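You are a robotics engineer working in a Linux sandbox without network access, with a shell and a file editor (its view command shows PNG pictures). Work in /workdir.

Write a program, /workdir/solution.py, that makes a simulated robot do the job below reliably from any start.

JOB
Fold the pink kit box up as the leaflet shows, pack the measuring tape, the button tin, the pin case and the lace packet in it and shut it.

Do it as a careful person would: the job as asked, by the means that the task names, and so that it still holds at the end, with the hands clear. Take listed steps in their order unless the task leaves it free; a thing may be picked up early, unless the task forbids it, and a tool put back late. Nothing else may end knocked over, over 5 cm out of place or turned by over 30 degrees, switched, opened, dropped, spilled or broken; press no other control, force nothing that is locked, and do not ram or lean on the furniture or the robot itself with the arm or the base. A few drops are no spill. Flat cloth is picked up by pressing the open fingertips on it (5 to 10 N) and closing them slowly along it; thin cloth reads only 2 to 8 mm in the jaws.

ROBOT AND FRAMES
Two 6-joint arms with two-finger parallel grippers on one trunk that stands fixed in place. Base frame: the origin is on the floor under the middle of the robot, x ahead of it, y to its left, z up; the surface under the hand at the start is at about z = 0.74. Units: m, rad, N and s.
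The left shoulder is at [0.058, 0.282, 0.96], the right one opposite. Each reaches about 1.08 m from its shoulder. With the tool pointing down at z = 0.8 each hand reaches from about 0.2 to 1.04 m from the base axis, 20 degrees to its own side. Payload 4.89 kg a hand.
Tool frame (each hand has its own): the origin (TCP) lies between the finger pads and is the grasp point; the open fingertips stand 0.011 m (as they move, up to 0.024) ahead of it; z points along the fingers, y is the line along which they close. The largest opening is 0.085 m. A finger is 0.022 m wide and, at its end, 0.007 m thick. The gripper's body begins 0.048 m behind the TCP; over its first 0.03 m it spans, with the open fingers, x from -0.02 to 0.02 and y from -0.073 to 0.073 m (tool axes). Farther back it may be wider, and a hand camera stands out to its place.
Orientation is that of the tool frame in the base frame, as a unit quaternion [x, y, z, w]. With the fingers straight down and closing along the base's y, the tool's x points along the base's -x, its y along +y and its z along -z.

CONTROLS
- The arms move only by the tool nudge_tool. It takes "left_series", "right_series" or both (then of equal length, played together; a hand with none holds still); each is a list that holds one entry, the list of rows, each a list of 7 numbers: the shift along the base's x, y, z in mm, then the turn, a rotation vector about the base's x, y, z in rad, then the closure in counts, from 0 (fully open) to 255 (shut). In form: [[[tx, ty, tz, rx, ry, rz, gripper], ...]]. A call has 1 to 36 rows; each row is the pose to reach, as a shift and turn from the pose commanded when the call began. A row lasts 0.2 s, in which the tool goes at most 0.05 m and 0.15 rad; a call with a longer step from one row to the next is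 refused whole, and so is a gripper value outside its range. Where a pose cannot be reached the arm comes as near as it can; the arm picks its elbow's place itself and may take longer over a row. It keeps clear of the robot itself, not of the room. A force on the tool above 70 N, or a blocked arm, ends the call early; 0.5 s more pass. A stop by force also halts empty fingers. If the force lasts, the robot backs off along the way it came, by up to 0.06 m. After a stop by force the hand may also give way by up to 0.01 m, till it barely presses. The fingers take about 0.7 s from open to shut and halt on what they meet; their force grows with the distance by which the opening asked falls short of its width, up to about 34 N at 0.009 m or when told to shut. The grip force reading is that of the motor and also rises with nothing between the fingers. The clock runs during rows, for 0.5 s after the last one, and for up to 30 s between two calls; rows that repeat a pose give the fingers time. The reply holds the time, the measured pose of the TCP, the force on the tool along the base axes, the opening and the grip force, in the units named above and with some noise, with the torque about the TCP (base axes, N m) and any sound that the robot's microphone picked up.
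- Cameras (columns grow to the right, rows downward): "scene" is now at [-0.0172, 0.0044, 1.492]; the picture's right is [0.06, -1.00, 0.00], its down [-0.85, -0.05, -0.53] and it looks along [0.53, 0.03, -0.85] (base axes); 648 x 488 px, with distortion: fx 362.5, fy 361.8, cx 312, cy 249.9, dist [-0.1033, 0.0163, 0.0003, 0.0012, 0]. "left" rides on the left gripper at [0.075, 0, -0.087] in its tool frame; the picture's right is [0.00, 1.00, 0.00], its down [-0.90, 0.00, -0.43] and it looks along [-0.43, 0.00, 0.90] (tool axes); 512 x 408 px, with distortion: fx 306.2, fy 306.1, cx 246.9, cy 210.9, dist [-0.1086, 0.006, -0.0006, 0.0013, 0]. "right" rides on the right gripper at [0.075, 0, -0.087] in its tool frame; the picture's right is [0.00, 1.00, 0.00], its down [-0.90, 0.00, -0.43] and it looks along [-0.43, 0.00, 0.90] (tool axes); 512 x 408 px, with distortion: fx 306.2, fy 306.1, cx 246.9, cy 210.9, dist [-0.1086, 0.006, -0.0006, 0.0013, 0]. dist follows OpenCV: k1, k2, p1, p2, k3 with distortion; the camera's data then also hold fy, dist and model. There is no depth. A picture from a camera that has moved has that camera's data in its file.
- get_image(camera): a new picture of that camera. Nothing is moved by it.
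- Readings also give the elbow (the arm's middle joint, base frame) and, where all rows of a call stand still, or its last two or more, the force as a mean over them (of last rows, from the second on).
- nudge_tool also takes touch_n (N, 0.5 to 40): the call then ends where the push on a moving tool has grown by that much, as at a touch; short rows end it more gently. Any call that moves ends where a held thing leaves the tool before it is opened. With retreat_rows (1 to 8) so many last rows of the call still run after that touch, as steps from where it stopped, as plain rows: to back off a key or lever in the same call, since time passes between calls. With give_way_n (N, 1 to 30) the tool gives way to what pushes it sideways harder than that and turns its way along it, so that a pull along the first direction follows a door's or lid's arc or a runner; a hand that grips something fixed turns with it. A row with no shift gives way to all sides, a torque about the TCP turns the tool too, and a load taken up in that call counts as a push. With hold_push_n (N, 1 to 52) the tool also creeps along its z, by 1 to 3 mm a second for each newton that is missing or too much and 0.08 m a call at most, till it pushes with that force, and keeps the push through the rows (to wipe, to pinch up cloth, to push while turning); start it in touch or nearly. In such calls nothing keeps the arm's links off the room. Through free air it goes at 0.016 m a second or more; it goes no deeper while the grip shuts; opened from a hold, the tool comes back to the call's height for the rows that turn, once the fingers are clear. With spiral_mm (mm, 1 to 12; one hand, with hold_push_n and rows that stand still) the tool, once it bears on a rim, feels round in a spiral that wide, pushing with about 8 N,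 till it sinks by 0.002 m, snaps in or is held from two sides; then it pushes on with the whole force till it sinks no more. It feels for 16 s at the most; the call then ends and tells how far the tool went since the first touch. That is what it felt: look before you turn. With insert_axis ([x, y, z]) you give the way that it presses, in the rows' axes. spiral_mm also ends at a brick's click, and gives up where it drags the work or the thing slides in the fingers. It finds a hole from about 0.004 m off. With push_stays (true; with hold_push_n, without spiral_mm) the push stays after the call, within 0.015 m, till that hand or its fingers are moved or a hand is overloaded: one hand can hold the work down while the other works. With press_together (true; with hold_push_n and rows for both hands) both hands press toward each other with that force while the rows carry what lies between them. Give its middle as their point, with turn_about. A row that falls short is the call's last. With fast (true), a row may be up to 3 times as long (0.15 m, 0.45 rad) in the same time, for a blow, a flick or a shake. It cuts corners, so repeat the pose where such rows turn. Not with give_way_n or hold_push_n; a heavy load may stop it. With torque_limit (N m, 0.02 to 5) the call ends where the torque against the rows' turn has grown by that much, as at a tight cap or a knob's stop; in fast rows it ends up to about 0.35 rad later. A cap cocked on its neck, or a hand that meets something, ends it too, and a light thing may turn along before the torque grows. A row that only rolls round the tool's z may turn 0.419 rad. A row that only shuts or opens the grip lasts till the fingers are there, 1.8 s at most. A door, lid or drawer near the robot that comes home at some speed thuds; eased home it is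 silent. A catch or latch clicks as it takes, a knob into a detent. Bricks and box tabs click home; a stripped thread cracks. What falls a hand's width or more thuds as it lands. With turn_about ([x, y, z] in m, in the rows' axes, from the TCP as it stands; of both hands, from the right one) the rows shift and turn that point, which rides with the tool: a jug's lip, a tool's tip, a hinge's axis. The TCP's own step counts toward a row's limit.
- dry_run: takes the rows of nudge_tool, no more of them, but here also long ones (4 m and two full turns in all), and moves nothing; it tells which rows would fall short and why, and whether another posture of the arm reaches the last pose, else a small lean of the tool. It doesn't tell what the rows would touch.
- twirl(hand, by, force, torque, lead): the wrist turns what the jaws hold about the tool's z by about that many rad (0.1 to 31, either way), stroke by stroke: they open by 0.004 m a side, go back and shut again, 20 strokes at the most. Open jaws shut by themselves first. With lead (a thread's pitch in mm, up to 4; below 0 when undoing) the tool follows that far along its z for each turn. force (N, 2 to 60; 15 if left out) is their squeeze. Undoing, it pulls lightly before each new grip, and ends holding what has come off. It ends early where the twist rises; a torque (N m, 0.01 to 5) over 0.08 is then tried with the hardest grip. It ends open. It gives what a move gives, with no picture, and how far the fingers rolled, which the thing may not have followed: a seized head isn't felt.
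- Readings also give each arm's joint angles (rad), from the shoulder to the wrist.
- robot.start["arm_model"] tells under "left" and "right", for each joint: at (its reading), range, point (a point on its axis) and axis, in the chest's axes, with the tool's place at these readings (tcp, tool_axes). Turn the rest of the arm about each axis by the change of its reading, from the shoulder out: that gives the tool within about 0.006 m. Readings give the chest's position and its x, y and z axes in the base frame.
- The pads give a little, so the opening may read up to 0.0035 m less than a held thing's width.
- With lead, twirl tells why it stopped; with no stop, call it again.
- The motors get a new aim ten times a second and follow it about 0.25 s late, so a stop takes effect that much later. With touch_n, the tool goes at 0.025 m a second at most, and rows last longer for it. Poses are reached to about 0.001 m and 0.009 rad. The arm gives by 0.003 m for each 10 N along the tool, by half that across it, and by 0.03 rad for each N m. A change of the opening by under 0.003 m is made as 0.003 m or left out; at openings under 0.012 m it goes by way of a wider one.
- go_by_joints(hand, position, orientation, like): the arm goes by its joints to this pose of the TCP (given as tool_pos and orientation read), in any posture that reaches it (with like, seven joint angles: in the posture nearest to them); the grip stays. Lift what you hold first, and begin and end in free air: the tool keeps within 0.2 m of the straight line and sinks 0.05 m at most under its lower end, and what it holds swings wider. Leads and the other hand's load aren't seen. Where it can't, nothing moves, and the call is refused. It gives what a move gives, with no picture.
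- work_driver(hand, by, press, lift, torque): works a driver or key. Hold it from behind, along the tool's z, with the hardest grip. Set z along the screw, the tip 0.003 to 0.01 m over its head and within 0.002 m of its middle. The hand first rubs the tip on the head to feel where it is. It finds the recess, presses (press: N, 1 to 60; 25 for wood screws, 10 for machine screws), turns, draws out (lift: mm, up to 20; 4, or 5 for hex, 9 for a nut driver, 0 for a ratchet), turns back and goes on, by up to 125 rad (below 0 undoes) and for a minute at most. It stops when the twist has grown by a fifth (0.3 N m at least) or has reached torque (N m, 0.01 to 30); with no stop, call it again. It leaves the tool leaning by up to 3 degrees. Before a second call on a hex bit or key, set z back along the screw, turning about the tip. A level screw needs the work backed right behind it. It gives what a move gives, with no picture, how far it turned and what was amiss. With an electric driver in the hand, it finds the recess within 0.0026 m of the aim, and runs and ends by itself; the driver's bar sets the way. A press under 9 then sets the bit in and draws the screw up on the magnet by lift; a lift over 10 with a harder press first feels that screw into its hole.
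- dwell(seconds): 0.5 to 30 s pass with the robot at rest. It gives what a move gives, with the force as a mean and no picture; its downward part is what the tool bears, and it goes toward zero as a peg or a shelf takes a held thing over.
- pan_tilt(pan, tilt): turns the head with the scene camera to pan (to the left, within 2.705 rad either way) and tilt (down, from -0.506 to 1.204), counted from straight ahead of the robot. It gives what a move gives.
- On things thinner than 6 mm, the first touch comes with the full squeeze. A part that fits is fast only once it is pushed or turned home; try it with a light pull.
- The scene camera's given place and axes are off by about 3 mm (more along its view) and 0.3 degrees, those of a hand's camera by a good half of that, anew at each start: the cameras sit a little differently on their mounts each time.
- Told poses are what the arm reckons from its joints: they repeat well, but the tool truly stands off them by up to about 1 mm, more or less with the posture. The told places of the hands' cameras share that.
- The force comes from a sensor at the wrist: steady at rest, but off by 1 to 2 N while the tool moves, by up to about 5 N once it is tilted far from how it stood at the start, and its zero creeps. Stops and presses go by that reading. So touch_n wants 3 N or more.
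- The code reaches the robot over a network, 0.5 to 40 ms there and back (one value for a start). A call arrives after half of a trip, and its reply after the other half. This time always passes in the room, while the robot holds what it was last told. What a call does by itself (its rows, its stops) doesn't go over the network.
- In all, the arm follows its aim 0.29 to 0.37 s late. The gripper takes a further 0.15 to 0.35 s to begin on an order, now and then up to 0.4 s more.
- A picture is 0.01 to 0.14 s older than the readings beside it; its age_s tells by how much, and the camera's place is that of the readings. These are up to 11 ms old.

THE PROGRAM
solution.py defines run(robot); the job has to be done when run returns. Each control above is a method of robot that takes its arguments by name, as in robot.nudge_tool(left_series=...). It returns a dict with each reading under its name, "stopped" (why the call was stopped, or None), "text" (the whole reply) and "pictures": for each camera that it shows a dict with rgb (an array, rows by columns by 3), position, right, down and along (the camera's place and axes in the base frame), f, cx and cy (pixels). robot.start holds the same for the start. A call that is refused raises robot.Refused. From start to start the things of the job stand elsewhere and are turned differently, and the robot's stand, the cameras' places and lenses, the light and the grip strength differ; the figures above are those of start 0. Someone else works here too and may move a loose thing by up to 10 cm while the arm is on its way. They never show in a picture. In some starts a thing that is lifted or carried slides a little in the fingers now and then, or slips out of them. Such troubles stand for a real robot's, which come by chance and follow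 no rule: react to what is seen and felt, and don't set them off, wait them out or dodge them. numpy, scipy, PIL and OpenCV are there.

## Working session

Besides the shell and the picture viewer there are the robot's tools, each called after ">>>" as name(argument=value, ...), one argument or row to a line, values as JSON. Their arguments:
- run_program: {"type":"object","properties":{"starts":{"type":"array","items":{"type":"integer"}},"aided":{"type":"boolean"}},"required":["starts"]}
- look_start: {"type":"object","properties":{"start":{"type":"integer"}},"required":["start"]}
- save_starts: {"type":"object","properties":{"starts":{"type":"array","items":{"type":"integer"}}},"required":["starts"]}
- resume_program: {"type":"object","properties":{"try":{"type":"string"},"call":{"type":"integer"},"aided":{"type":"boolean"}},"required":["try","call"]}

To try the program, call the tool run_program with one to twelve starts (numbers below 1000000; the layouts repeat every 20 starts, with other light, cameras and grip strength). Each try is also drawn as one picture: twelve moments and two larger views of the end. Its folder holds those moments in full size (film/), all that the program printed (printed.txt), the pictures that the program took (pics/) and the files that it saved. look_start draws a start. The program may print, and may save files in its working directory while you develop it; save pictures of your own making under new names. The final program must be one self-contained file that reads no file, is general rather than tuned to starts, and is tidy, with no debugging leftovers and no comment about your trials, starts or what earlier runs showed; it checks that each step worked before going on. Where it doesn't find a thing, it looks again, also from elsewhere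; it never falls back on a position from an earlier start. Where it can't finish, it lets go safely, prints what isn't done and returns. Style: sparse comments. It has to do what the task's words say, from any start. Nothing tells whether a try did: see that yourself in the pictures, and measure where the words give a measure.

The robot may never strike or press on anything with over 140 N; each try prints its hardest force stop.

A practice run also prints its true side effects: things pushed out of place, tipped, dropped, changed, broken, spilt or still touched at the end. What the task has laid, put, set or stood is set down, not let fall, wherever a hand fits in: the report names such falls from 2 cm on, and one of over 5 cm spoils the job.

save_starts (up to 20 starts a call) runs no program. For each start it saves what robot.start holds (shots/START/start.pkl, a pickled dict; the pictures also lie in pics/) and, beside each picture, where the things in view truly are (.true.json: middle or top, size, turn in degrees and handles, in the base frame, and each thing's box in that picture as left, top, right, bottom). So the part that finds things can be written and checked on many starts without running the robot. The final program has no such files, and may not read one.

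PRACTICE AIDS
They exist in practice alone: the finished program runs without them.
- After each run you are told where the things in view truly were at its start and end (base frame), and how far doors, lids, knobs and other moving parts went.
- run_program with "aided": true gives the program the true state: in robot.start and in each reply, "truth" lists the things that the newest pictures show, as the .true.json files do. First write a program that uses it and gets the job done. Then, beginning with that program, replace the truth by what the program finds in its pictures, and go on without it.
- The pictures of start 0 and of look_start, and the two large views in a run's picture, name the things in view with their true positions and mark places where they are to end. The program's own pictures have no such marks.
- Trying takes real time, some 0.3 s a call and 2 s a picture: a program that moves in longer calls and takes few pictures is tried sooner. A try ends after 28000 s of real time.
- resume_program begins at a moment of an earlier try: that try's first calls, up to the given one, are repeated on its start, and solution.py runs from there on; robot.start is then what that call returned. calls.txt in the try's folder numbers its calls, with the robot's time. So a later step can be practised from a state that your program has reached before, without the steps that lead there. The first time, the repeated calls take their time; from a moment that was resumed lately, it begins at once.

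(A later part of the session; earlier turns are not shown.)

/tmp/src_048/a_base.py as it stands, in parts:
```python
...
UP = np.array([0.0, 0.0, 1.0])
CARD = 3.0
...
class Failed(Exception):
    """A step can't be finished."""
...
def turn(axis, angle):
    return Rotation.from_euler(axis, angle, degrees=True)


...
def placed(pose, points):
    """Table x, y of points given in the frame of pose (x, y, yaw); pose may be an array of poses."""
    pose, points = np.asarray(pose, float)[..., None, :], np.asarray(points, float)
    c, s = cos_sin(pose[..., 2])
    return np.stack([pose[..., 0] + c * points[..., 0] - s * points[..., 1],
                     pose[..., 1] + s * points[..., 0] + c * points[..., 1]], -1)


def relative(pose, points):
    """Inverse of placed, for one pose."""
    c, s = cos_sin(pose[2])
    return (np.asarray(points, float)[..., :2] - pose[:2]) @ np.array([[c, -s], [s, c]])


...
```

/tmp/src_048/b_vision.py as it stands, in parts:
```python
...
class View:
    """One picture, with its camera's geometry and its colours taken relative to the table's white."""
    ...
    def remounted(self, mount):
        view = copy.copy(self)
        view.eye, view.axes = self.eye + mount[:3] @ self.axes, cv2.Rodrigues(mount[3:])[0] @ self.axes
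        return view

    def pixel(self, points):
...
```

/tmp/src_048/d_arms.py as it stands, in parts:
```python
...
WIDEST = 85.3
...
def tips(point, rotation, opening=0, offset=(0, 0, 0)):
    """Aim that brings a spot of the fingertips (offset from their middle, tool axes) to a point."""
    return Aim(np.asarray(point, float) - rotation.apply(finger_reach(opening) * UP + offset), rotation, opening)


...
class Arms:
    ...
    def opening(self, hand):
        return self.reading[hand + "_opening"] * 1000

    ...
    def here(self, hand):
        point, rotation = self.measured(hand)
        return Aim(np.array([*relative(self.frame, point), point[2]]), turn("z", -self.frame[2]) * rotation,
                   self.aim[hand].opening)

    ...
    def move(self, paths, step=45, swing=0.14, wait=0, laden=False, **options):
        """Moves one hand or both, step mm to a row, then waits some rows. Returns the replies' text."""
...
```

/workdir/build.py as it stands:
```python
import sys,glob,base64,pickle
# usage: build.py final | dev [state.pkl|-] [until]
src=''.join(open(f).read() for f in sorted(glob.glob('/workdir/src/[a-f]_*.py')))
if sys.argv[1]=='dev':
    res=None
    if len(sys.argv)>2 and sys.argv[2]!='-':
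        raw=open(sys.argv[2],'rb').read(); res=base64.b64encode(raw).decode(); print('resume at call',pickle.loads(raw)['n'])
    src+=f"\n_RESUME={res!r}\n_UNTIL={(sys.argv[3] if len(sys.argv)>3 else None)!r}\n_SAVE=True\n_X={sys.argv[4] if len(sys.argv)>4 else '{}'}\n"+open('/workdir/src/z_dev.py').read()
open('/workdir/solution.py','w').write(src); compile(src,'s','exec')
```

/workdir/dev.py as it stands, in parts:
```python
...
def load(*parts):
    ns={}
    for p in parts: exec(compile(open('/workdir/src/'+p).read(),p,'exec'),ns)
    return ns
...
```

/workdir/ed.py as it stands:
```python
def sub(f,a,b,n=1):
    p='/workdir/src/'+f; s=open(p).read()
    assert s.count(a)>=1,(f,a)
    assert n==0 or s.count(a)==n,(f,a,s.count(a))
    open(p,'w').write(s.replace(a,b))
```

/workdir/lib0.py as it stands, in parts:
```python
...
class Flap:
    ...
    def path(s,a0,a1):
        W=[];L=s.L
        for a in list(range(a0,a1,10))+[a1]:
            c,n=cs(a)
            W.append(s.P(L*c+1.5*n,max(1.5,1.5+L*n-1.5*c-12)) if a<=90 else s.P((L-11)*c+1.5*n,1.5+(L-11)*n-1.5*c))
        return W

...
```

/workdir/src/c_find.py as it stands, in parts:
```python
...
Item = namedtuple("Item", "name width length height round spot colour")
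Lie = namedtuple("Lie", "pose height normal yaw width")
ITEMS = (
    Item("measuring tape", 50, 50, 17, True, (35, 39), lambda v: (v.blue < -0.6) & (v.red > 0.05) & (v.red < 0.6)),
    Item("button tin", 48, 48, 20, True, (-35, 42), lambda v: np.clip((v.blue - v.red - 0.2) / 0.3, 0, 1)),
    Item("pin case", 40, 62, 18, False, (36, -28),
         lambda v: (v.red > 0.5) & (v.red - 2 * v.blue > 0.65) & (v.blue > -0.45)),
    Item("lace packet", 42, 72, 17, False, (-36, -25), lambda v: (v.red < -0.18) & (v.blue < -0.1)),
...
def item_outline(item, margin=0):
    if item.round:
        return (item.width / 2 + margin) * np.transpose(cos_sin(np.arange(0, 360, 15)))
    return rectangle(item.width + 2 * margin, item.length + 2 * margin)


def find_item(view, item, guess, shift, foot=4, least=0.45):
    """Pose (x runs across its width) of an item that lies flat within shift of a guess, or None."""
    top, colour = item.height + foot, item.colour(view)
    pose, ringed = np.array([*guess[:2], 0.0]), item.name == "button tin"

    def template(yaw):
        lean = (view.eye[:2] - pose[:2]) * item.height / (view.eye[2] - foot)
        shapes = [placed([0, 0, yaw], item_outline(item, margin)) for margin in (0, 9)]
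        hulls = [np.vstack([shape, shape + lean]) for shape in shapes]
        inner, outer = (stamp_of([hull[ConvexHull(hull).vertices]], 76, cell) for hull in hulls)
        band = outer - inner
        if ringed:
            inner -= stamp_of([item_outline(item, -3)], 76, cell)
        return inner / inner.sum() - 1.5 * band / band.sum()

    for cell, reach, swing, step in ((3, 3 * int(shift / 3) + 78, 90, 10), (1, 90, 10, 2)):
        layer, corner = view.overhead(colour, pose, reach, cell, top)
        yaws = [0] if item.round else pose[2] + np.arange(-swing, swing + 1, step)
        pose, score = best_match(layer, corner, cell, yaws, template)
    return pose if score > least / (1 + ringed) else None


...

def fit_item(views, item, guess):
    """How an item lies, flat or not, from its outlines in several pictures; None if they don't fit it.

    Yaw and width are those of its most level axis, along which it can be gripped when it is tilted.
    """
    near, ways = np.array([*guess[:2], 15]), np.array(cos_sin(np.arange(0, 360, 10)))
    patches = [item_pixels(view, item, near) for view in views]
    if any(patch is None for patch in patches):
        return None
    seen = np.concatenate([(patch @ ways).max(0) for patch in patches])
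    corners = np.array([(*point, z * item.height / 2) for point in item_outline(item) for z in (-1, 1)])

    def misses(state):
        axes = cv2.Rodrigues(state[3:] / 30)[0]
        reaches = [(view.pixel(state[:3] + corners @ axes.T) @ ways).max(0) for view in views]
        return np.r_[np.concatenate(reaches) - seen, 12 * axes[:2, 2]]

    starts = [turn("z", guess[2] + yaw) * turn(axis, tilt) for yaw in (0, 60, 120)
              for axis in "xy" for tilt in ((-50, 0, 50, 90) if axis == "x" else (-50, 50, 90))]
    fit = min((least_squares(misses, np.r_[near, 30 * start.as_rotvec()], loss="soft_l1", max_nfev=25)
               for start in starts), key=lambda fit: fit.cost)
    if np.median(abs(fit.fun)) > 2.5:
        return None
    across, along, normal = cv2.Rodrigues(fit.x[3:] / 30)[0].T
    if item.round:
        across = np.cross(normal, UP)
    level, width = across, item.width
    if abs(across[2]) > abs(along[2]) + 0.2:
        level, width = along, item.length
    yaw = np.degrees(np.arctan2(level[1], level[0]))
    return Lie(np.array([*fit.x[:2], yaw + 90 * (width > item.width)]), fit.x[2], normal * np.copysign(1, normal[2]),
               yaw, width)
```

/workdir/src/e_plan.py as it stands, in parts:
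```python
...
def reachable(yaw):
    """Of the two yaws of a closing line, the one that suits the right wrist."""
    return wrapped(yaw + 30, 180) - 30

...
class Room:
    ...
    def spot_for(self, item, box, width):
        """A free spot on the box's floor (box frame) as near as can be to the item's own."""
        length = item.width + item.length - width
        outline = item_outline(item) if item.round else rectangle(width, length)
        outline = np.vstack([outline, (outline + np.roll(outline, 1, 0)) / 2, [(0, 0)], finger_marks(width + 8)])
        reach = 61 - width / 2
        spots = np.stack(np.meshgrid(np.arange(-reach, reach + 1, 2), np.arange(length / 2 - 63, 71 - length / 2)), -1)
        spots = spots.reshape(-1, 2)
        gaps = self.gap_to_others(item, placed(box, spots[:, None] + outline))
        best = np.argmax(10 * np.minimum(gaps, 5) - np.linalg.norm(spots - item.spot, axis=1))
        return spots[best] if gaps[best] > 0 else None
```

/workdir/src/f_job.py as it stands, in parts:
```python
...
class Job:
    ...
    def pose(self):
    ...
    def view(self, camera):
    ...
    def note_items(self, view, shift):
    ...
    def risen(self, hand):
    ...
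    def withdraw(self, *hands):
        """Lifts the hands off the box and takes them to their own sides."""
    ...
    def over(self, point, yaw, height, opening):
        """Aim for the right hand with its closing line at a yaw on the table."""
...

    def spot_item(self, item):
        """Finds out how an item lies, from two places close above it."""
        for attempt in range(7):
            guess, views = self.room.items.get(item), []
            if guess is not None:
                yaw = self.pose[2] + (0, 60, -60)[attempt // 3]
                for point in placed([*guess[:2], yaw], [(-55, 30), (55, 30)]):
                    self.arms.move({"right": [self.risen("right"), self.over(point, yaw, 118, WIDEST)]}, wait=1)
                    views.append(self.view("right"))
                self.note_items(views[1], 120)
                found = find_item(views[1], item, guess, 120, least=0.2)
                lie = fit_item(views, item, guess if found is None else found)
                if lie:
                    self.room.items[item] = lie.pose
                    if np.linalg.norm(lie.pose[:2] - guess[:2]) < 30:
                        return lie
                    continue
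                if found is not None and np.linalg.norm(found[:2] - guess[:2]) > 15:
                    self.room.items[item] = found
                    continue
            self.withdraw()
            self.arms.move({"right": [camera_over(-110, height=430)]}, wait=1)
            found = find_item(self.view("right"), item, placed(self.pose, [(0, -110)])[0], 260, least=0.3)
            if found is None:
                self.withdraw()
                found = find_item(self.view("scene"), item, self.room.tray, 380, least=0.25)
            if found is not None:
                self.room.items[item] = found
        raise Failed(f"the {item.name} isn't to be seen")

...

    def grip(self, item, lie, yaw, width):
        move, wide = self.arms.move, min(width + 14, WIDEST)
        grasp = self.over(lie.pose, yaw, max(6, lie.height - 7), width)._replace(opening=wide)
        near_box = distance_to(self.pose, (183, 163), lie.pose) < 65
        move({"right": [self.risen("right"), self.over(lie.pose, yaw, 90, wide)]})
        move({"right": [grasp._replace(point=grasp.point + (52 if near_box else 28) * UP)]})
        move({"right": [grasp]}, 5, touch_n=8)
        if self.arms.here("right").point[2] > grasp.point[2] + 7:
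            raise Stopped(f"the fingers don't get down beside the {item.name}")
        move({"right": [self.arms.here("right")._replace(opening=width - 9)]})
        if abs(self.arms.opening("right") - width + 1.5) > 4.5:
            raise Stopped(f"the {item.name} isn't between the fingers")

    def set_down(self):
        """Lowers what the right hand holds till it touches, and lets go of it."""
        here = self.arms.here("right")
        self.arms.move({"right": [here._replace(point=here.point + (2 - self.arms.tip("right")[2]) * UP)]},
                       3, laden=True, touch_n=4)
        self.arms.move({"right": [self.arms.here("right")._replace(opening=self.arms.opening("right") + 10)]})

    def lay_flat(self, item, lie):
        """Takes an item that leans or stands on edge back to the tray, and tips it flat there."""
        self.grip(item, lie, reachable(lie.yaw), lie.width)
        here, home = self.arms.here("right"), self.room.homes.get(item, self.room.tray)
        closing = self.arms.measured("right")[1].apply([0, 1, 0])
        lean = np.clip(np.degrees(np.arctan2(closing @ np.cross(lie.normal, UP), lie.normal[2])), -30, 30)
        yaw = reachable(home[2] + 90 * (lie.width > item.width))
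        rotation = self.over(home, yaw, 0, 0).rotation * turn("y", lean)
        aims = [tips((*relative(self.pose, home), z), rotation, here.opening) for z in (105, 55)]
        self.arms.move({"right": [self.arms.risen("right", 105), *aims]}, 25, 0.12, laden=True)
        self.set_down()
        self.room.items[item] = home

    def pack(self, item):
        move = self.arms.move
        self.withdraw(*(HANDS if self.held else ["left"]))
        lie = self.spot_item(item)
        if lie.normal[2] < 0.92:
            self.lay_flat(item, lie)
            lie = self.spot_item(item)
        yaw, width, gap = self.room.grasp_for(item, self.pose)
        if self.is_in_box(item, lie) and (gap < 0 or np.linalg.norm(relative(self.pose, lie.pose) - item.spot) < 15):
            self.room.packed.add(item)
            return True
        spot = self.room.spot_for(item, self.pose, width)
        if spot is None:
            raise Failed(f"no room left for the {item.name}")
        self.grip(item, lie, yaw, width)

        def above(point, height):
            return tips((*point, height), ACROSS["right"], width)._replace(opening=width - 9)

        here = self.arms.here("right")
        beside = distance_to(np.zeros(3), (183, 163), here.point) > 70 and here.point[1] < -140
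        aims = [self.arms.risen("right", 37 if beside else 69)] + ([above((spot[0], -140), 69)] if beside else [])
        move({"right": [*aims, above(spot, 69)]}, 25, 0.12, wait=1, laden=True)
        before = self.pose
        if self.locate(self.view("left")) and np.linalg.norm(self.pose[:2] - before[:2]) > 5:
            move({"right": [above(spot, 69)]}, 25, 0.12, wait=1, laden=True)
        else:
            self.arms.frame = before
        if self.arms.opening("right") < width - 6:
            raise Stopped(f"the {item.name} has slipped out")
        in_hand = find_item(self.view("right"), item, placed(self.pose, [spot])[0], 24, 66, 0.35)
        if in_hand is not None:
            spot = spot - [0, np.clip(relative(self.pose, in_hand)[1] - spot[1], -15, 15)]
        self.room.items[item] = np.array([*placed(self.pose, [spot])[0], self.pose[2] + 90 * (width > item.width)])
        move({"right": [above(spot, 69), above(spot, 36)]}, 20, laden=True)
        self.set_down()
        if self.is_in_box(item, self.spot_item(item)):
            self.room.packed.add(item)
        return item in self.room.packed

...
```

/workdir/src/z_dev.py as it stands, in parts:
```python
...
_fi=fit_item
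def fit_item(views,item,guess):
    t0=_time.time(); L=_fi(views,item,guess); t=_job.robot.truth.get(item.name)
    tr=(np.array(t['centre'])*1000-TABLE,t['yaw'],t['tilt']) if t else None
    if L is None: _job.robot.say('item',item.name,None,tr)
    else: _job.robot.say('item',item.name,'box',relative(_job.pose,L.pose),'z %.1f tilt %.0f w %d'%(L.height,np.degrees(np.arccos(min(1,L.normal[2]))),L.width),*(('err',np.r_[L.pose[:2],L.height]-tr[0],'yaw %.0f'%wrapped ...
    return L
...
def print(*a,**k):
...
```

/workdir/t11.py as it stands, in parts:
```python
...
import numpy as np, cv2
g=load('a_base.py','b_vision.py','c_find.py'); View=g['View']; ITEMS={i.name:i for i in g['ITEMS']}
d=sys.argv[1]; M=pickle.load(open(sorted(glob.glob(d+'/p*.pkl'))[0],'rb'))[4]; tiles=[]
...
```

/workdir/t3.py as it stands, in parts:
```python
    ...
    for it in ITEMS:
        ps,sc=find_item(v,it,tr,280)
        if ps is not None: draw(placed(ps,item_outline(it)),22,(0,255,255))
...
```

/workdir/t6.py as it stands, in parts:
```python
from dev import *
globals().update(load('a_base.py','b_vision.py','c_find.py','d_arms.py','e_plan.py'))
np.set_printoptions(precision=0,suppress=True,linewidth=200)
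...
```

View /tmp/m.png

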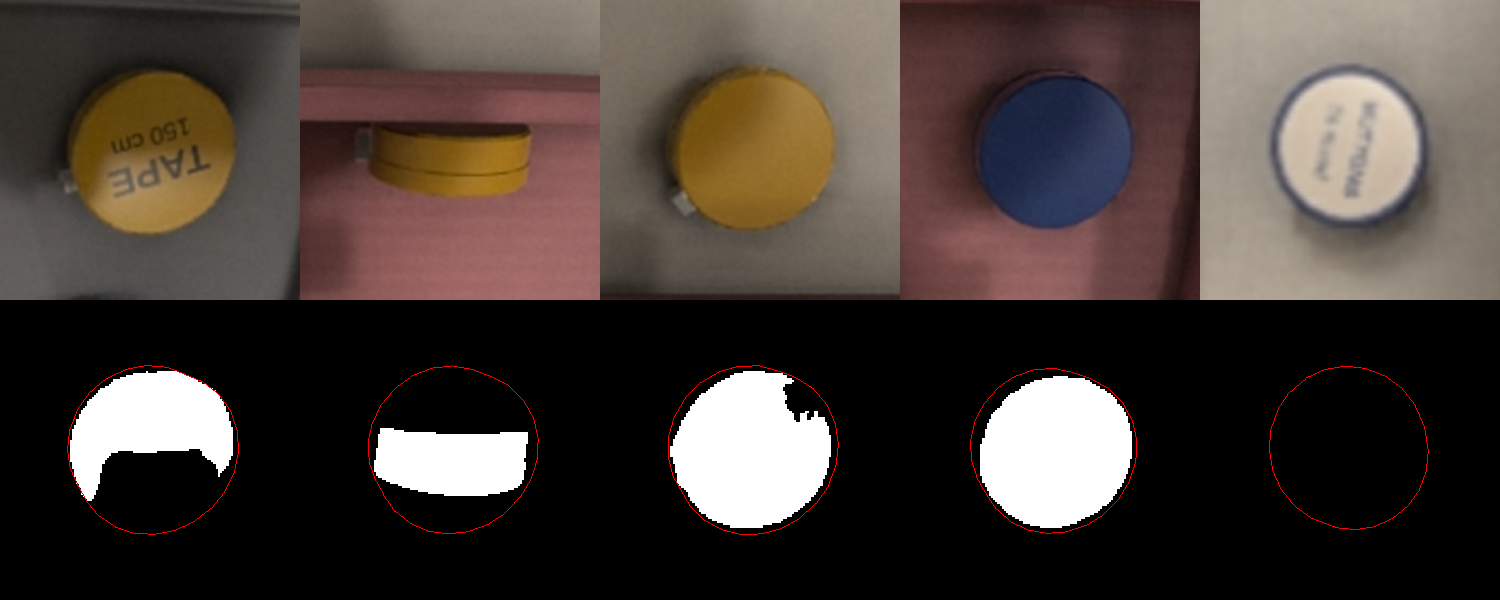

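```bash
cd /workdir && python - <<'EOF'
from ed import sub
sub('c_find.py','''True, (35, 39), lambda v: (v.blue < -0.6) & (v.red > 0.05) & (v.red < 0.6)),''','''True, (35, 39), lambda v: (v.blue < -0.33) & (v.red > 0.03) & (v.red < -v.blue)),''')
sub('c_find.py','''        reaches = [(view.pixel(state[:3] + corners @ axes.T) @ ways).max(0) for view in views]
        return np.r_[np.concatenate(reaches) - seen, 12 * axes[:2, 2]]
''','''        points = state[:3] + corners @ axes.T
        reaches = np.concatenate([(view.pixel(points) @ ways).max(0) for view in views])
        return np.r_[reaches - seen - 1, 20 * axes[:2, 2], [min(points[:, 2].min(), 0)] * 8]
''')
EOF
cat > t12.py <<'EOF'
from dev import *
import numpy as np, cv2,re
np.set_printoptions(precision=1,suppress=True,linewidth=200)
g=load('a_base.py','b_vision.py','c_find.py'); View=g['View']; ITEMS=g['ITEMS']
for d in sys.argv[1:]:
    M=pickle.load(open(sorted(glob.glob(d+'/p*.pkl'))[-1],'rb'))[4]
    for l in open(d+'/dev.txt'):
        m=re.match(r'(\d+) \d+ item (\w+ \w+)',l)
        if not m: continue
        n=int(m[1]); P=[pickle.load(open(f'{d}/v{k:03d}.pkl','rb')) for k in (n-2,n)]; V=[View(p).remounted(M['right']) for p,_ in P]
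        for it in ITEMS:
            t=P[1][1].get(it.name)
            if not t: continue
            c=np.array(t['centre'])*1000-[0,0,740]; mid=(V[0].eye+V[1].eye)/2+V[0].axes[2]*[1,1,0]*105
            if np.linalg.norm((mid-c)[:2])>(35 if it.name!=m[2] else 60): continue
            L=g['fit_item'](V,it,np.array([c[0]+5,c[1]-5,0])); F=g['find_item'](V[1],it,c,120,least=0.2)
            print(n,it.name,'true z %.0f tilt %d'%(c[2],t['tilt']),L and ('err',np.r_[L.pose[:2],L.height]-c,'tilt %.0f'%np.degrees(np.arccos(min(1,L.normal[2]))),'' if it.round else 'yaw %.0f'%g['wrapped'](L.pose[2]-t['yaw']-90,180)),'found',None if F is None else F[:2]-c[:2])
EOF
python t12.py runs/050_start11
```

```text
182 measuring tape true z 12 tilt 0 ('err', array([ 0.8, -0.3,  2.1]), 'tilt 1', '') found [0. 0.]
193 measuring tape true z 12 tilt 0 ('err', array([ 0.6, -0.6,  2.4]), 'tilt 5', '') found [-1.  0.]
214 measuring tape true z 28 tilt 90 ('err', array([ 0.5,  2.6, -1.5]), 'tilt 82', '') found [-6.  6.]
225 measuring tape true z 17 tilt 11 ('err', array([ 0.5, -0.1,  1.4]), 'tilt 7', '') found [-1.  1.]
246 measuring tape true z 8 tilt 180 ('err', array([ 0.6, -0.2,  0.3]), 'tilt 0', '') found [-1. -1.]
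260 measuring tape true z 11 tilt 180 ('err', array([ 0.1, -0.2,  0.2]), 'tilt 2', '') found [-2.  1.]
265 button tin true z 14 tilt 0 ('err', array([0.5, 0.2, 0.8]), 'tilt 3', '') found [0. 0.]
286 button tin true z 13 tilt 180 ('err', array([ 0.1,  0.7, -1.4]), 'tilt 5', '') found [-6.  5.]
```

```bash
cd /workdir && cat > /tmp/edit2.py <<'EOF'
import sys; sys.path.insert(0,'/workdir')
from ed import sub
s=open('/workdir/src/f_job.py').read()
i=s.index('    def spot_item'); j=s.index('    def grip(')
s=s[:i]+'''    def likely_places(self, item):
        """Where an item was last, then where the head camera suspects it, then all the way from tray to box."""
        if item in self.room.items:
            yield self.room.items[item]
        route = np.linspace(self.room.homes.get(item, self.room.tray), self.pose, 4)
        self.withdraw()
        view = self.view("scene")
        for point, shift in [*((point, 110) for point in route), (route[1], 330)]:
            found = find_item(view, item, point, shift, least=0.3)
            if found is not None and relative(self.room.edge, found)[0] > 0:
                yield found
        yield from route

    def spot_item(self, item):
        """Finds out how an item lies, from two places close above it."""
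        for guess in self.likely_places(item):
            for _ in range(3):
                views = []
                for point in placed([*guess[:2], self.pose[2]], [(-55, 30), (55, 30)]):
                    aim = self.over(point, self.pose[2], 118, WIDEST)
                    self.arms.move({"right": [self.risen("right"), aim]}, wait=1)
                    views.append(self.view("right"))
                    self.note_items(views[-1], 120)
                found = (find_item(view, item, guess, 120, least=0.2) for view in views)
                found = next((pose for pose in found if pose is not None), guess)
                lie = fit_item(views, item, found)
                if lie:
                    found = self.room.items[item] = lie.pose
                if np.linalg.norm(found[:2] - guess[:2]) < 30:
                    if lie:
                        return lie
                    break
                guess = found
        raise Failed(f"the {item.name} isn't to be seen")

    def is_in_box(self, item, lie):
        """Tells whether an item lies on the box's floor or, after several tries, at least under the lid's height."""
        outline = relative(self.pose, placed(lie.pose, item_outline(item)))
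        return lie.top < (item.height + 13 if self.tries < 5 else 45) and np.all(abs(outline - [0, 4]) < [94, 82])

'''+s[j:]
open('/workdir/src/f_job.py','w').write(s)
sub('f_job.py','''        lean = np.clip(np.degrees(np.arctan2(closing @ np.cross(lie.normal, UP), lie.normal[2])), -30, 30)
        yaw = reachable(home[2] + 90 * (lie.width > item.width))
        rotation = self.over(home, yaw, 0, 0).rotation * turn("y", lean)
        aims = [tips((*relative(self.pose, home), z), rotation, here.opening) for z in (105, 55)]
''','''        tilt = np.degrees(np.arctan2(closing @ np.cross(lie.normal, UP), lie.normal[2]))
        lean = np.clip(tilt, -30, 30)
        upright = self.over(home, reachable(home[2] + 90 * (lie.width > item.width)), 0, 0).rotation
        point = relative(self.pose, home) + upright.apply([0.35 * (tilt - lean), 0, 0])[:2]
        aims = [tips((*point, z), upright * turn("y", lean), here.opening) for z in (105, 55)]
''')
sub('f_job.py','''        if self.is_in_box(item, lie) and (gap < 0 or np.linalg.norm(relative(self.pose, lie.pose) - item.spot) < 15):
            self.room.packed.add(item)
            return True
        spot = self.room.spot_for(item, self.pose, width)
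        if spot is None:
            raise Failed(f"no room left for the {item.name}")
        self.grip''','''        if self.is_in_box(item, lie) and (gap < -3 or self.tries > 4):
            self.room.packed.add(item)
            return True
        spot = self.room.spot_for(item, self.pose, width)
        self.grip''')
sub('f_job.py','''        if lie.normal[2] < 0.92:
''','''        if lie.normal[2] < 0.92 and not self.is_in_box(item, lie):
''')
sub('e_plan.py','''        best = np.argmax(10 * np.minimum(gaps, 5) - np.linalg.norm(spots - item.spot, axis=1))
        return spots[best] if gaps[best] > 0 else None
''','''        return spots[np.argmax(10 * np.minimum(gaps, 5) - np.linalg.norm(spots - item.spot, axis=1))]
''')
sub('c_find.py','"pose height normal yaw width"','"pose height top normal yaw width"')
sub('c_find.py','''    across, along, normal = cv2.Rodrigues(fit.x[3:] / 30)[0].T
''','''    centre, axes = fit.x[:3], cv2.Rodrigues(fit.x[3:] / 30)[0]
    across, along, normal = axes.T
''')
sub('c_find.py','''    return Lie(np.array([*fit.x[:2], yaw + 90 * (width > item.width)]), fit.x[2], normal * np.copysign(1, normal[2]),
               yaw, width)
''','''    return Lie(np.array([*centre[:2], yaw + 90 * (width > item.width)]), centre[2],
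               centre[2] + (corners @ axes[2]).max(), normal * np.copysign(1, normal[2]), yaw, width)
''')
sub('f_job.py','''        move({"right": [self.risen("right"), self.over(lie.pose, yaw, 90, wide)]})
        move({"right": [grasp._replace(point=grasp.point + (52 if near_box else 28) * UP)]})
''','''        heights = 90, max(lie.top + 10, 58 if near_box else 0)
        move({"right": [self.risen("right"), *(self.over(lie.pose, yaw, z, wide) for z in heights)]})
''')
EOF
python /tmp/edit2.py; sed -i 's/ps,sc=find_item(v,it,tr,280)/ps=find_item(v,it,tr,280); sc=0/' t3.py; python t3.py | cut -c1-220 | tail -22
python build.py dev runs/048_start11/state_lace_packet.pkl "shut lid" "dict(drops={'measuring tape':[(35,-62),(35,-76)],'button tin':[(-35,-66),(-35,-84)],'pin case':[(36,-62),(36,-92)],'lace packet':[(-36,-58),(-36,-70)]})"
```

```text
0 leaf [-4.  4. -1.] tray [0. 3. 0.] edge [236.   0.   0.] [0. 2.] 0.00 [-1.  3.] 0.00 [ 0.  3. -8.] 0.00 [-1.  2.  1.] 0.00 0.4
1 leaf [ 0.  1. -0.] tray [1. 1. 1.] edge [244.   0.   0.] [ 2. -1.] 0.00 [ 1. -0.] 0.00 [ 4. -2. -1.] 0.00 [ 5. -1.  0.] 0.00 0.4
2 leaf [-3.  3. -1.] tray [-2.  3.  0.] edge [196.   0.  -0.] [1. 1.] 0.00 [-2.  2.] 0.00 [ 1.  1. -8.] 0.00 [1. 1. 1.] 0.00 0.4
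3 leaf [ 1. -1. -0.] tray [-0.  0.  1.] edge [284.   0.   0.] [4. 0.] 0.00 [1. 0.] 0.00 [ 4. -1. -7.] 0.00 [ 3. -2.  0.] 0.00 0.4
4 leaf [-3.  3. -1.] tray True edge [196.   0.  -1.] [0. 2.] 0.00 [-2.  3.] 0.00 [ 1.  1. -4.] 0.00 [ 0.  2. -1.] 0.00 0.4
5 leaf [-2.  4. -0.] tray True edge [200.   0.   0.] [ 5. -0.] 0.00 [-0.  1.] 0.00 [ 3. -0. -8.] 0.00 [ 3. -1.  1.] 0.00 0.4
6 leaf True tray [-2.  2.  0.] edge [280.   0.   0.] [3. 1.] 0.00 [-0.  2.] 0.00 [1. 2. 4.] 0.00 [ 2. -0.  1.] 0.00 0.4
7 leaf [-1.  5. -0.] tray [-1.  1.  0.] edge [236.   0.   0.] [3. 1.] 0.00 [-0.  1.] 0.00 [2. 1. 0.] 0.00 [ 2.  0. -1.] 0.00 0.4
8 leaf [ 1.  4. -0.] tray True edge [192.   0.   2.] [ 2. -2.] 0.00 [-0. -2.] 0.00 [ 3. -2.  2.] 0.00 [ 4. -2. -1.] 0.00 0.4
9 leaf [-0.  5. -1.] tray True edge [292.   0.   0.] [ 2. -2.] 0.00 [-0. -1.] 0.00 [  3.  -2. -10.] 0.00 [ 4. -2.  1.] 0.00 0.4
10 leaf [-3.  2. -1.] tray True edge [240.   0.   0.] [-0.  1.] 0.00 [-4.  2.] 0.00 [-1.  2.  5.] 0.00 [-0.  3. -2.] 0.00 0.4
11 leaf [ 2.  5. -1.] tray True edge [292.   0.   0.] [ 3. -3.] 0.00 [ 0. -2.] 0.00 [ 3. -2. -3.] 0.00 [ 2. -2.  2.] 0.00 0.4
12 leaf [ 3.  5. -1.] tray [-1. -1.  1.] edge [204.   0.  -0.] [ 6. -3.] 0.00 [ 1. -1.] 0.00 [ 2. -2.  1.] 0.00 [ 1. -3.  0.] 0.00 0.4
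13 leaf [-3.  3. -0.] tray [1. 1. 0.] edge [192.   0.   0.] [5. 2.] 0.00 [2. 2.] 0.00 [ 3.  1. -2.] 0.00 [ 4. -0.  1.] 0.00 0.4
14 leaf [ 4.  6. -0.] tray [ 2. -0. -1.] edge [328.   0.   1.] [ 7. -0.] 0.00 [ 2. -0.] 0.00 [ 4. -1. -7.] 0.00 [ 5. -2.  0.] 0.00 0.4
15 leaf True tray [-0. -0.  0.] edge [340.   0.   0.] [ 3. -1.] 0.00 [ 1. -0.] 0.00 [ 3.  1. -2.] 0.00 [4. 1. 1.] 0.00 0.4
16 leaf [ 1. -1. -1.] tray [-3. -1. -1.] edge [324.   0.   1.] [ 1. -3.] 0.00 [-2. -2.] 0.00 [-1. -2. -7.] 0.00 [-1. -2. -2.] 0.00 0.4
17 leaf [ 5.  4. -0.] tray [ 4. -5. -1.] edge [240.   0.   0.] [ 4. -4.] 0.00 [ 2. -3.] 0.00 [  6.  -4. -11.] 0.00 [ 8. -3.  0.] 0.00 0.4
18 leaf [-1. -0. -1.] tray True edge [288.   0.   0.] [ 2. -0.] 0.00 [-2.  1.] 0.00 [  1.   1. -10.] 0.00 [ 2. -1.  1.] 0.00 0.4
19 leaf [-0.  8. -1.] tray [ 2.  2. -1.] edge [196.   0.   0.] [4. 0.] 0.00 [3. 1.] 0.00 [ 3.  0. -7.] 0.00 [5. 1. 0.] 0.00 0.4
resume at call 177
```

>>> resume_program(
  try="048_start11",
  call=177,
  aided=true,
)

```text
start 11: the program ran to its end; ended at 780 s after 242 calls; force stops 0; side effects: none; picture: runs/051_start11/film.png
truly, at the start (base frame, m): pink kit box middle [0.468, 0.151, 0.741], turned 32.0 degrees; measuring tape middle [0.442, -0.328, 0.752], turned 19.0 degrees; pink kit box inside top [0.467, 0.152, 0.743], turned 32.0 degrees; button tin middle [0.447, -0.249, 0.754], turned -9.0 degrees; pin case middle [0.444, -0.175, 0.753], turned 3.0 degrees; lace packet middle [0.448, -0.101, 0.752], turned -4.0 degrees; pink kit box right front ear middle [0.623, 0.12, 0.741], turned to -0.0 degrees (shut 90.0, open 0.0); box leaflet middle [0.779, 0.222, 0.873], turned -80.0 degrees; pink kit box right side middle [0.567, 0.212, 0.741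], turned to 0.0 degrees (shut 90.0, open 0.0); pink kit box front wall middle [0.524, 0.061, 0.741], turned to -0.0 degrees (shut 90.0, open 0.0); pink kit box wall top middle [0.538, 0.038, 0.741], turned to -0.0 degrees (shut 90.0, open 0.0); pink kit box inner wall middle [0.552, 0.015, 0.741], turned to -0.0 degrees (shut 90.0, open 0.0); pink kit box right back ear middle [0.511, 0.301, 0.741], turned to 0.0 degrees (shut 90.0, open 0.0); folded yellow t-shirt middle [0.662, -0.444, 0.771], turned -89.0 degrees; pink kit box back wall middle [0.413, 0.241, 0.741], turned to -0.0 degrees (shut 90.0, open 0.0); pink kit box left front ear middle [0.426, -0.001, 0.741], turned to -0.0 degrees (shut 90.0, open 0.0)
truly, at the end (base frame, m): pink kit box middle [0.505, 0.148, 0.741], turned 0.0 degrees; measuring tape middle [0.539, 0.183, 0.751], turned -122.0 degrees; pink kit box inside top [0.505, 0.15, 0.743], turned 0.0 degrees; button tin middle [0.471, 0.185, 0.753], turned 11.0 degrees; pin case middle [0.54, 0.125, 0.752], turned 90.0 degrees; lace packet middle [0.469, 0.116, 0.751], turned -91.0 degrees; pink kit box wall top middle [0.504, 0.069, 0.79], turned to 85.5 degrees (shut 90.0, open 0.0); pink kit box inner wall middle [0.504, 0.073, 0.766], turned to 93.6 degrees (shut 90.0, open 0.0); pink kit box right side middle [0.597, 0.147, 0.766], turned to 89.0 degrees (shut 90.0, open 0.0); pink kit box front wall middle [0.504, 0.066, 0.766], turned to 89.4 degrees (shut 90.0, open 0.0); pink kit box right front ear middle [0.567, 0.069, 0.766], turned to 89.6 degrees (shut 90.0, open 0.0); pink kit box lid flap middle [0.506, 0.409, 0.854], turned to 58.5 degrees (shut 90.0, open 0.0); pink kit box right back ear middle [0.57, 0.227, 0.766],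 turned to 86.5 degrees (shut 90.0, open 0.0); pink kit box left side middle [0.413, 0.148, 0.766], turned to 89.0 degrees (shut 90.0, open 0.0); pink kit box left back ear middle [0.44, 0.229, 0.766], turned to 85.4 degrees (shut 90.0, open 0.0); pink kit box back wall middle [0.505, 0.251, 0.753], turned to 27.7 degrees (shut 90.0, open 0.0)
truly, parts that move: pink kit box right front ear turns from 90 (shut) to 0 (open) degrees: -0 at the start, -0 to 89.6 on the way, 89.6 at the end; pink kit box right side turns from 90 (shut) to 0 (open) degrees: 0 at the start, 0 to 89 on the way, 89 at the end; pink kit box front wall turns from 90 (shut) to 0 (open) degrees: -0 at the start, -0 to 89.4 on the way, 89.4 at the end; pink kit box wall top turns from 90 (shut) to 0 (open) degrees: -0 at the start, -0 to 85.5 on the way, 85.5 at the end; pink kit box inner wall turns from 90 (shut) to 0 (open) degrees: -0 at the start, -0 to 93.6 on the way, 93.6 at the end; pink kit box right back ear turns from 90 (shut) to 0 (open) degrees: 0 at the start, 0 to 86.6 on the way, 86.5 at the end; pink kit box back wall turns from 90 (shut) to 0 (open) degrees: -0 at the start, -0 to 28.2 on the way, 27.7 at the end; pink kit box left front ear turns from 90 (shut) to 0 (open) degrees: -0 at the start, -0 to 89.6 on the way, 89.6 at the end
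measuring tape: dev drop
measuring tape: dev drop
button tin: dev drop
button tin: dev drop
pin case: dev drop
pin case: dev drop
lace packet: dev drop
lace packet: dev drop
```

```bash
cd /workdir; cut -c1-200 runs/051_start11/dev.txt | grep -v "PRINT"
```

```text
177 383 == measuring tape real 0
182 392 item measuring tape box [ -59.9 -475.2] z 14.0 tilt 3 w 50 err [ 0.5 -0.3  2. ] yaw -46 true tilt 0 0.3s
186 402 DEV DROP 35 -62
190 409 see True 201 [504.9 149.4  -0.3] [-0.1 -0.6  0.7]
195 416 item measuring tape None (array([541., 134.,  11.]), -18.0, 180)
201 424 item measuring tape box [ 36.2 -14.9] z 11.6 tilt 8 w 50 err [0.1 0.4 0.6] yaw -22 true tilt 180 0.3s
205 435 DEV DROP 35 -76
209 443 see True 198 [505.  149.4  -0.3] [-0.  -0.6  0.7] nbe=80/86
214 450 item measuring tape box [ 35.7 -75. ] z 59.6 tilt 45 w 50 err [ 1.2  1.3 -0.4] yaw -32 true tilt 175 0.3s
218 454 item measuring tape box [ 35.  -75.9] z 59.1 tilt 7 w 50 err [ 0.6  0.3 -0.9] yaw -55 true tilt 175 0.3s
223 463 see True 133 [504.7 149.1  -0.3] [-0.3 -0.9  0.7] f=52/59
231 472 item measuring tape box [34.3 33.4] z 11.4 tilt 2 w 50 err [ 0.5 -0.4  0.4] yaw 64 true tilt 180 0.3s
231 472 == button tin real 129
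236 478 item button tin box [ -55.  -398.6] z 14.6 tilt 3 w 48 err [0.7 0.1 0.6] yaw -83 true tilt 0 0.3s
240 487 DEV DROP -35 -66
244 494 see True 198 [505.1 149.4  -0.3] [ 0.1 -0.6  0.7]
249 501 item button tin None (array([470.,  95.,  27.]), -1.0, 90)
255 510 item button tin box [-35.7 -52.1] z 24.2 tilt 83 w 48 err [-0.9  2.5 -2.8] yaw -89 true tilt 90 0.3s
265 528 item button tin box [ -55.  -410.2] z 15.0 tilt 2 w 48 err [ 0.1 -0.6  1. ] yaw -87 true tilt 0 0.3s
269 537 DEV DROP -35 -84
273 545 see True 205 [504.9 149.5  -0.4] 
278 552 item button tin None None
284 561 item button tin box [ -35.2 -176.6] z 9.7 tilt 1 w 48 0.3s
289 569 see True 87 [504.6 149.3  -0.2] [-0.4 -0.7  0.8]
297 578 item button tin box [-34.5  36.7] z 11.7 tilt 6 w 48 err [-0.4  0.5 -1.3] yaw 80 true tilt 180 0.3s
297 578 == pin case real 294
302 584 item pin case box [ -58.  -323.6] z 8.9 tilt 1 w 40 err [ 0.9  1.3 -4.1] yaw 0 true tilt 0 0.3s
306 595 DEV DROP 36 -62
310 602 see True 200 [505.1 149.3  -0.4] [ 0.1 -0.7  0.6]
315 610 item pin case None (array([540., 140.,  22.]), -90.0, 160)
321 618 item pin case box [35.7 -7.7] z 18.3 tilt 18 w 40 err [ 0.8  1.4 -3.7] yaw 1 true tilt 160 0.3s
325 626 DEV DROP 36 -92
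329 633 see True 208 [505.  149.5  -0.3] [ 0.  -0.5  0.7] nbe=80/86
334 640 item pin case None (array([544., -22.,   9.]), 119.0, 0)
340 649 item pin case box [  40. -170.] z 5.0 tilt 0 w 40 err [ 0.3  1.3 -4. ] yaw 1 true tilt 0 0.3s
345 658 see True 86 [504.7 149.4  -0.2] [-0.3 -0.6  0.8] nbe=80/86 bw=33/28
353 666 item pin case box [ 35.4 -22.1] z 8.4 tilt 0 w 40 err [ 1.4  1.3 -3.6] yaw 1 true tilt 0 0.3s
353 666 == lace packet real 400
358 672 item lace packet box [ -55.5 -250.3] z 11.4 tilt 3 w 42 err [ 0.3  0.5 -0.6] yaw -0 true tilt 0 0.3s
362 684 DEV DROP -36 -58
366 692 see True 188 [505.  149.5  -0.3] [-0.  -0.5  0.7] nbe=80/86
371 700 item lace packet None (array([468.,  97.,  37.]), 90.0, 53)
377 708 item lace packet box [-36.7 -52.7] z 35.1 tilt 54 w 42 err [-0.1 -0.  -1.9] yaw 0 true tilt 53 0.3s
387 728 item lace packet box [ -50.7 -253.2] z 11.4 tilt 3 w 42 err [ 0.7  0.6 -0.6] yaw 0 true tilt 0 0.3s
391 740 DEV DROP -36 -70
395 748 see True 201 [505.  149.6  -0.3] [ 0.  -0.4 -0.3] nbe=80/86
400 756 item lace packet None (array([469., 135.,  23.]), -91.0, 161)
406 765 item lace packet box [-36.3 -13.9] z 20.2 tilt 18 w 42 err [-0.3  0.9 -2.8] yaw 1 true tilt 161 0.3s
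411 772 see True 104 [505.1 150.3  -0.2] [ 0.1  0.3 -0.2]
419 780 item lace packet box [-35.9 -33.2] z 9.3 tilt 1 w 42 err [ 0.   0.6 -1.7] yaw -0 true tilt 180 0.3s
419 780 == shut lid real 497
```

```bash
cd /workdir && python - <<'EOF'
from ed import sub
sub('c_find.py','def fit_item(views, item, guess):','def fit_item(views, item, guess, height=15):')
sub('c_find.py','np.array([*guess[:2], 15])','np.array([*guess[:2], height])')
sub('z_dev.py','def fit_item(views,item,guess):\n    t0=_time.time(); L=_fi(views,item,guess)','def fit_item(views,item,guess,*a):\n    t0=_time.time(); L=_fi(views,item,guess,*a)')
EOF
cat > t13.py <<'EOF'
from dev import *
import numpy as np, cv2,re
np.set_printoptions(precision=1,suppress=True,linewidth=200)
g=load('a_base.py','b_vision.py','c_find.py'); View=g['View']; ITEMS=g['ITEMS']
R={i.name:[] for i in ITEMS}; tiles={}
for d in sys.argv[1:]:
    pre=pickle.load(open(sorted(glob.glob(d+'/p*.pkl'))[-1],'rb')); M=pre[4]; yaw=pre[0][2]
    for f in sorted(glob.glob(d+'/v*.pkl')):
        pic,T=pickle.load(open(f,'rb'))
        for it in ITEMS:
            t=T.get(it.name)
            if not t or t['centre'][2]<0.805: continue
            v=View(pic).remounted(M['right']); c=np.array(t['centre'])*1000-[0,0,740]
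            if np.linalg.norm(v.eye-c)>150: continue
            L=g['fit_item']([v],it,np.array([c[0]+2,c[1]-3,yaw]),75); F=g['find_item'](v,it,c,24,66,0.35)
            e=lambda p:np.nan if p is None else g['relative'](np.array([*c[:2],yaw]),p)[1]
            R[it.name].append((e(F),e(L and L.pose),L.height-c[2] if L else np.nan))
            m=np.dstack([(it.colour(v)>0.5)*255]*3).astype(np.uint8); tiles[it.name]=np.vstack([pic['rgb'][130:,130:370],m[130:,130:370]])
for k,x in R.items(): print(k); print(np.array(x).T)
cv2.imwrite('/tmp/m.png',np.hstack(list(tiles.values()))[...,::-1])
EOF
python t13.py runs/048_start{0,1,4,7,8,13,16} runs/051_start11
```

```text
measuring tape
[[ 3.   0.   5.   1.2 12.6  1.   1.   4. ]
 [-1.6 -1.3 -1.2  0.8 -0.4 -2.8 -4.2 -1.8]
 [ 3.5  2.8  2.6  0.6 -1.   3.2  3.2  3.8]]
button tin
[[ 0.   1.   2.   7.3  1.   4.  -2.   6. ]
 [-1.8  1.6  0.8  0.8 -2.6 -3.  -2.4  3. ]
 [-1.8 -1.9 -2.6 -0.9 -3.7 -0.3 -1.7 -4.6]]
pin case
[[ -2.   -2.   -2.   -2.   -1.7  -5.   -6.   -4. ]
 [  3.7 -12.8 -11.9   5.5   3.2   2.  -15.7   3.5]
 [ -4.    5.6   4.8  -7.2  -5.8  -5.3   5.   -5.5]]
lace packet
[[-2.  -1.  -5.   0.2 -1.  -2.  -1.  13. ]
 [ 1.3  1.7  1.8  3.4  2.1  1.1  0.4  2.4]
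 [-3.3 -2.8 -3.4 -4.6 -3.3 -3.9 -4.5 -3.7]]
```

View /tmp/m.png

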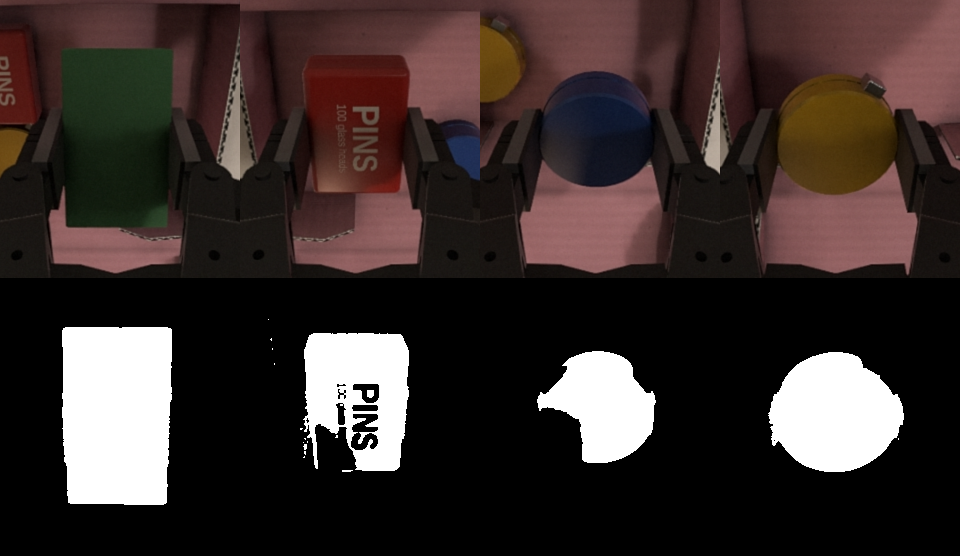

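```bash
cd /workdir && python - <<'EOF'
from ed import sub
sub('c_find.py','def fit_item(views, item, guess, height=15):','def fit_item(views, item, guess):')
sub('c_find.py','np.array([*guess[:2], height])','np.array([*guess[:2], 15])')
sub('c_find.py','def find_item(view, item, guess, shift, foot=4, least=0.45):','def find_item(view, item, guess, shift, least=0.45):')
sub('c_find.py','top, colour = item.height + foot, item.colour(view)','top, colour = item.height + CARD, item.colour(view)')
sub('c_find.py','(view.eye[2] - foot)','(view.eye[2] - CARD)')
sub('f_job.py','''        in_hand = find_item(self.view("right"), item, placed(self.pose, [spot])[0], 24, 66, 0.35)
        if in_hand is not None:
            spot = spot - [0, np.clip(relative(self.pose, in_hand)[1] - spot[1], -15, 15)]
''','')
sub('f_job.py','''        move({"right": [above(spot, 69), above(spot, 36)]}, 20, laden=True)
''','')
sub('f_job.py','if abs(self.arms.opening("right") - width + 1.5) > 4.5:','if abs(self.arms.opening("right") - width) > 6:')
sub('f_job.py','''        here = self.arms.here("right")
        beside =''','''        here = self.arms.here("right")
        beside =''')
EOF
python build.py dev
```

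```text
(no output)
```

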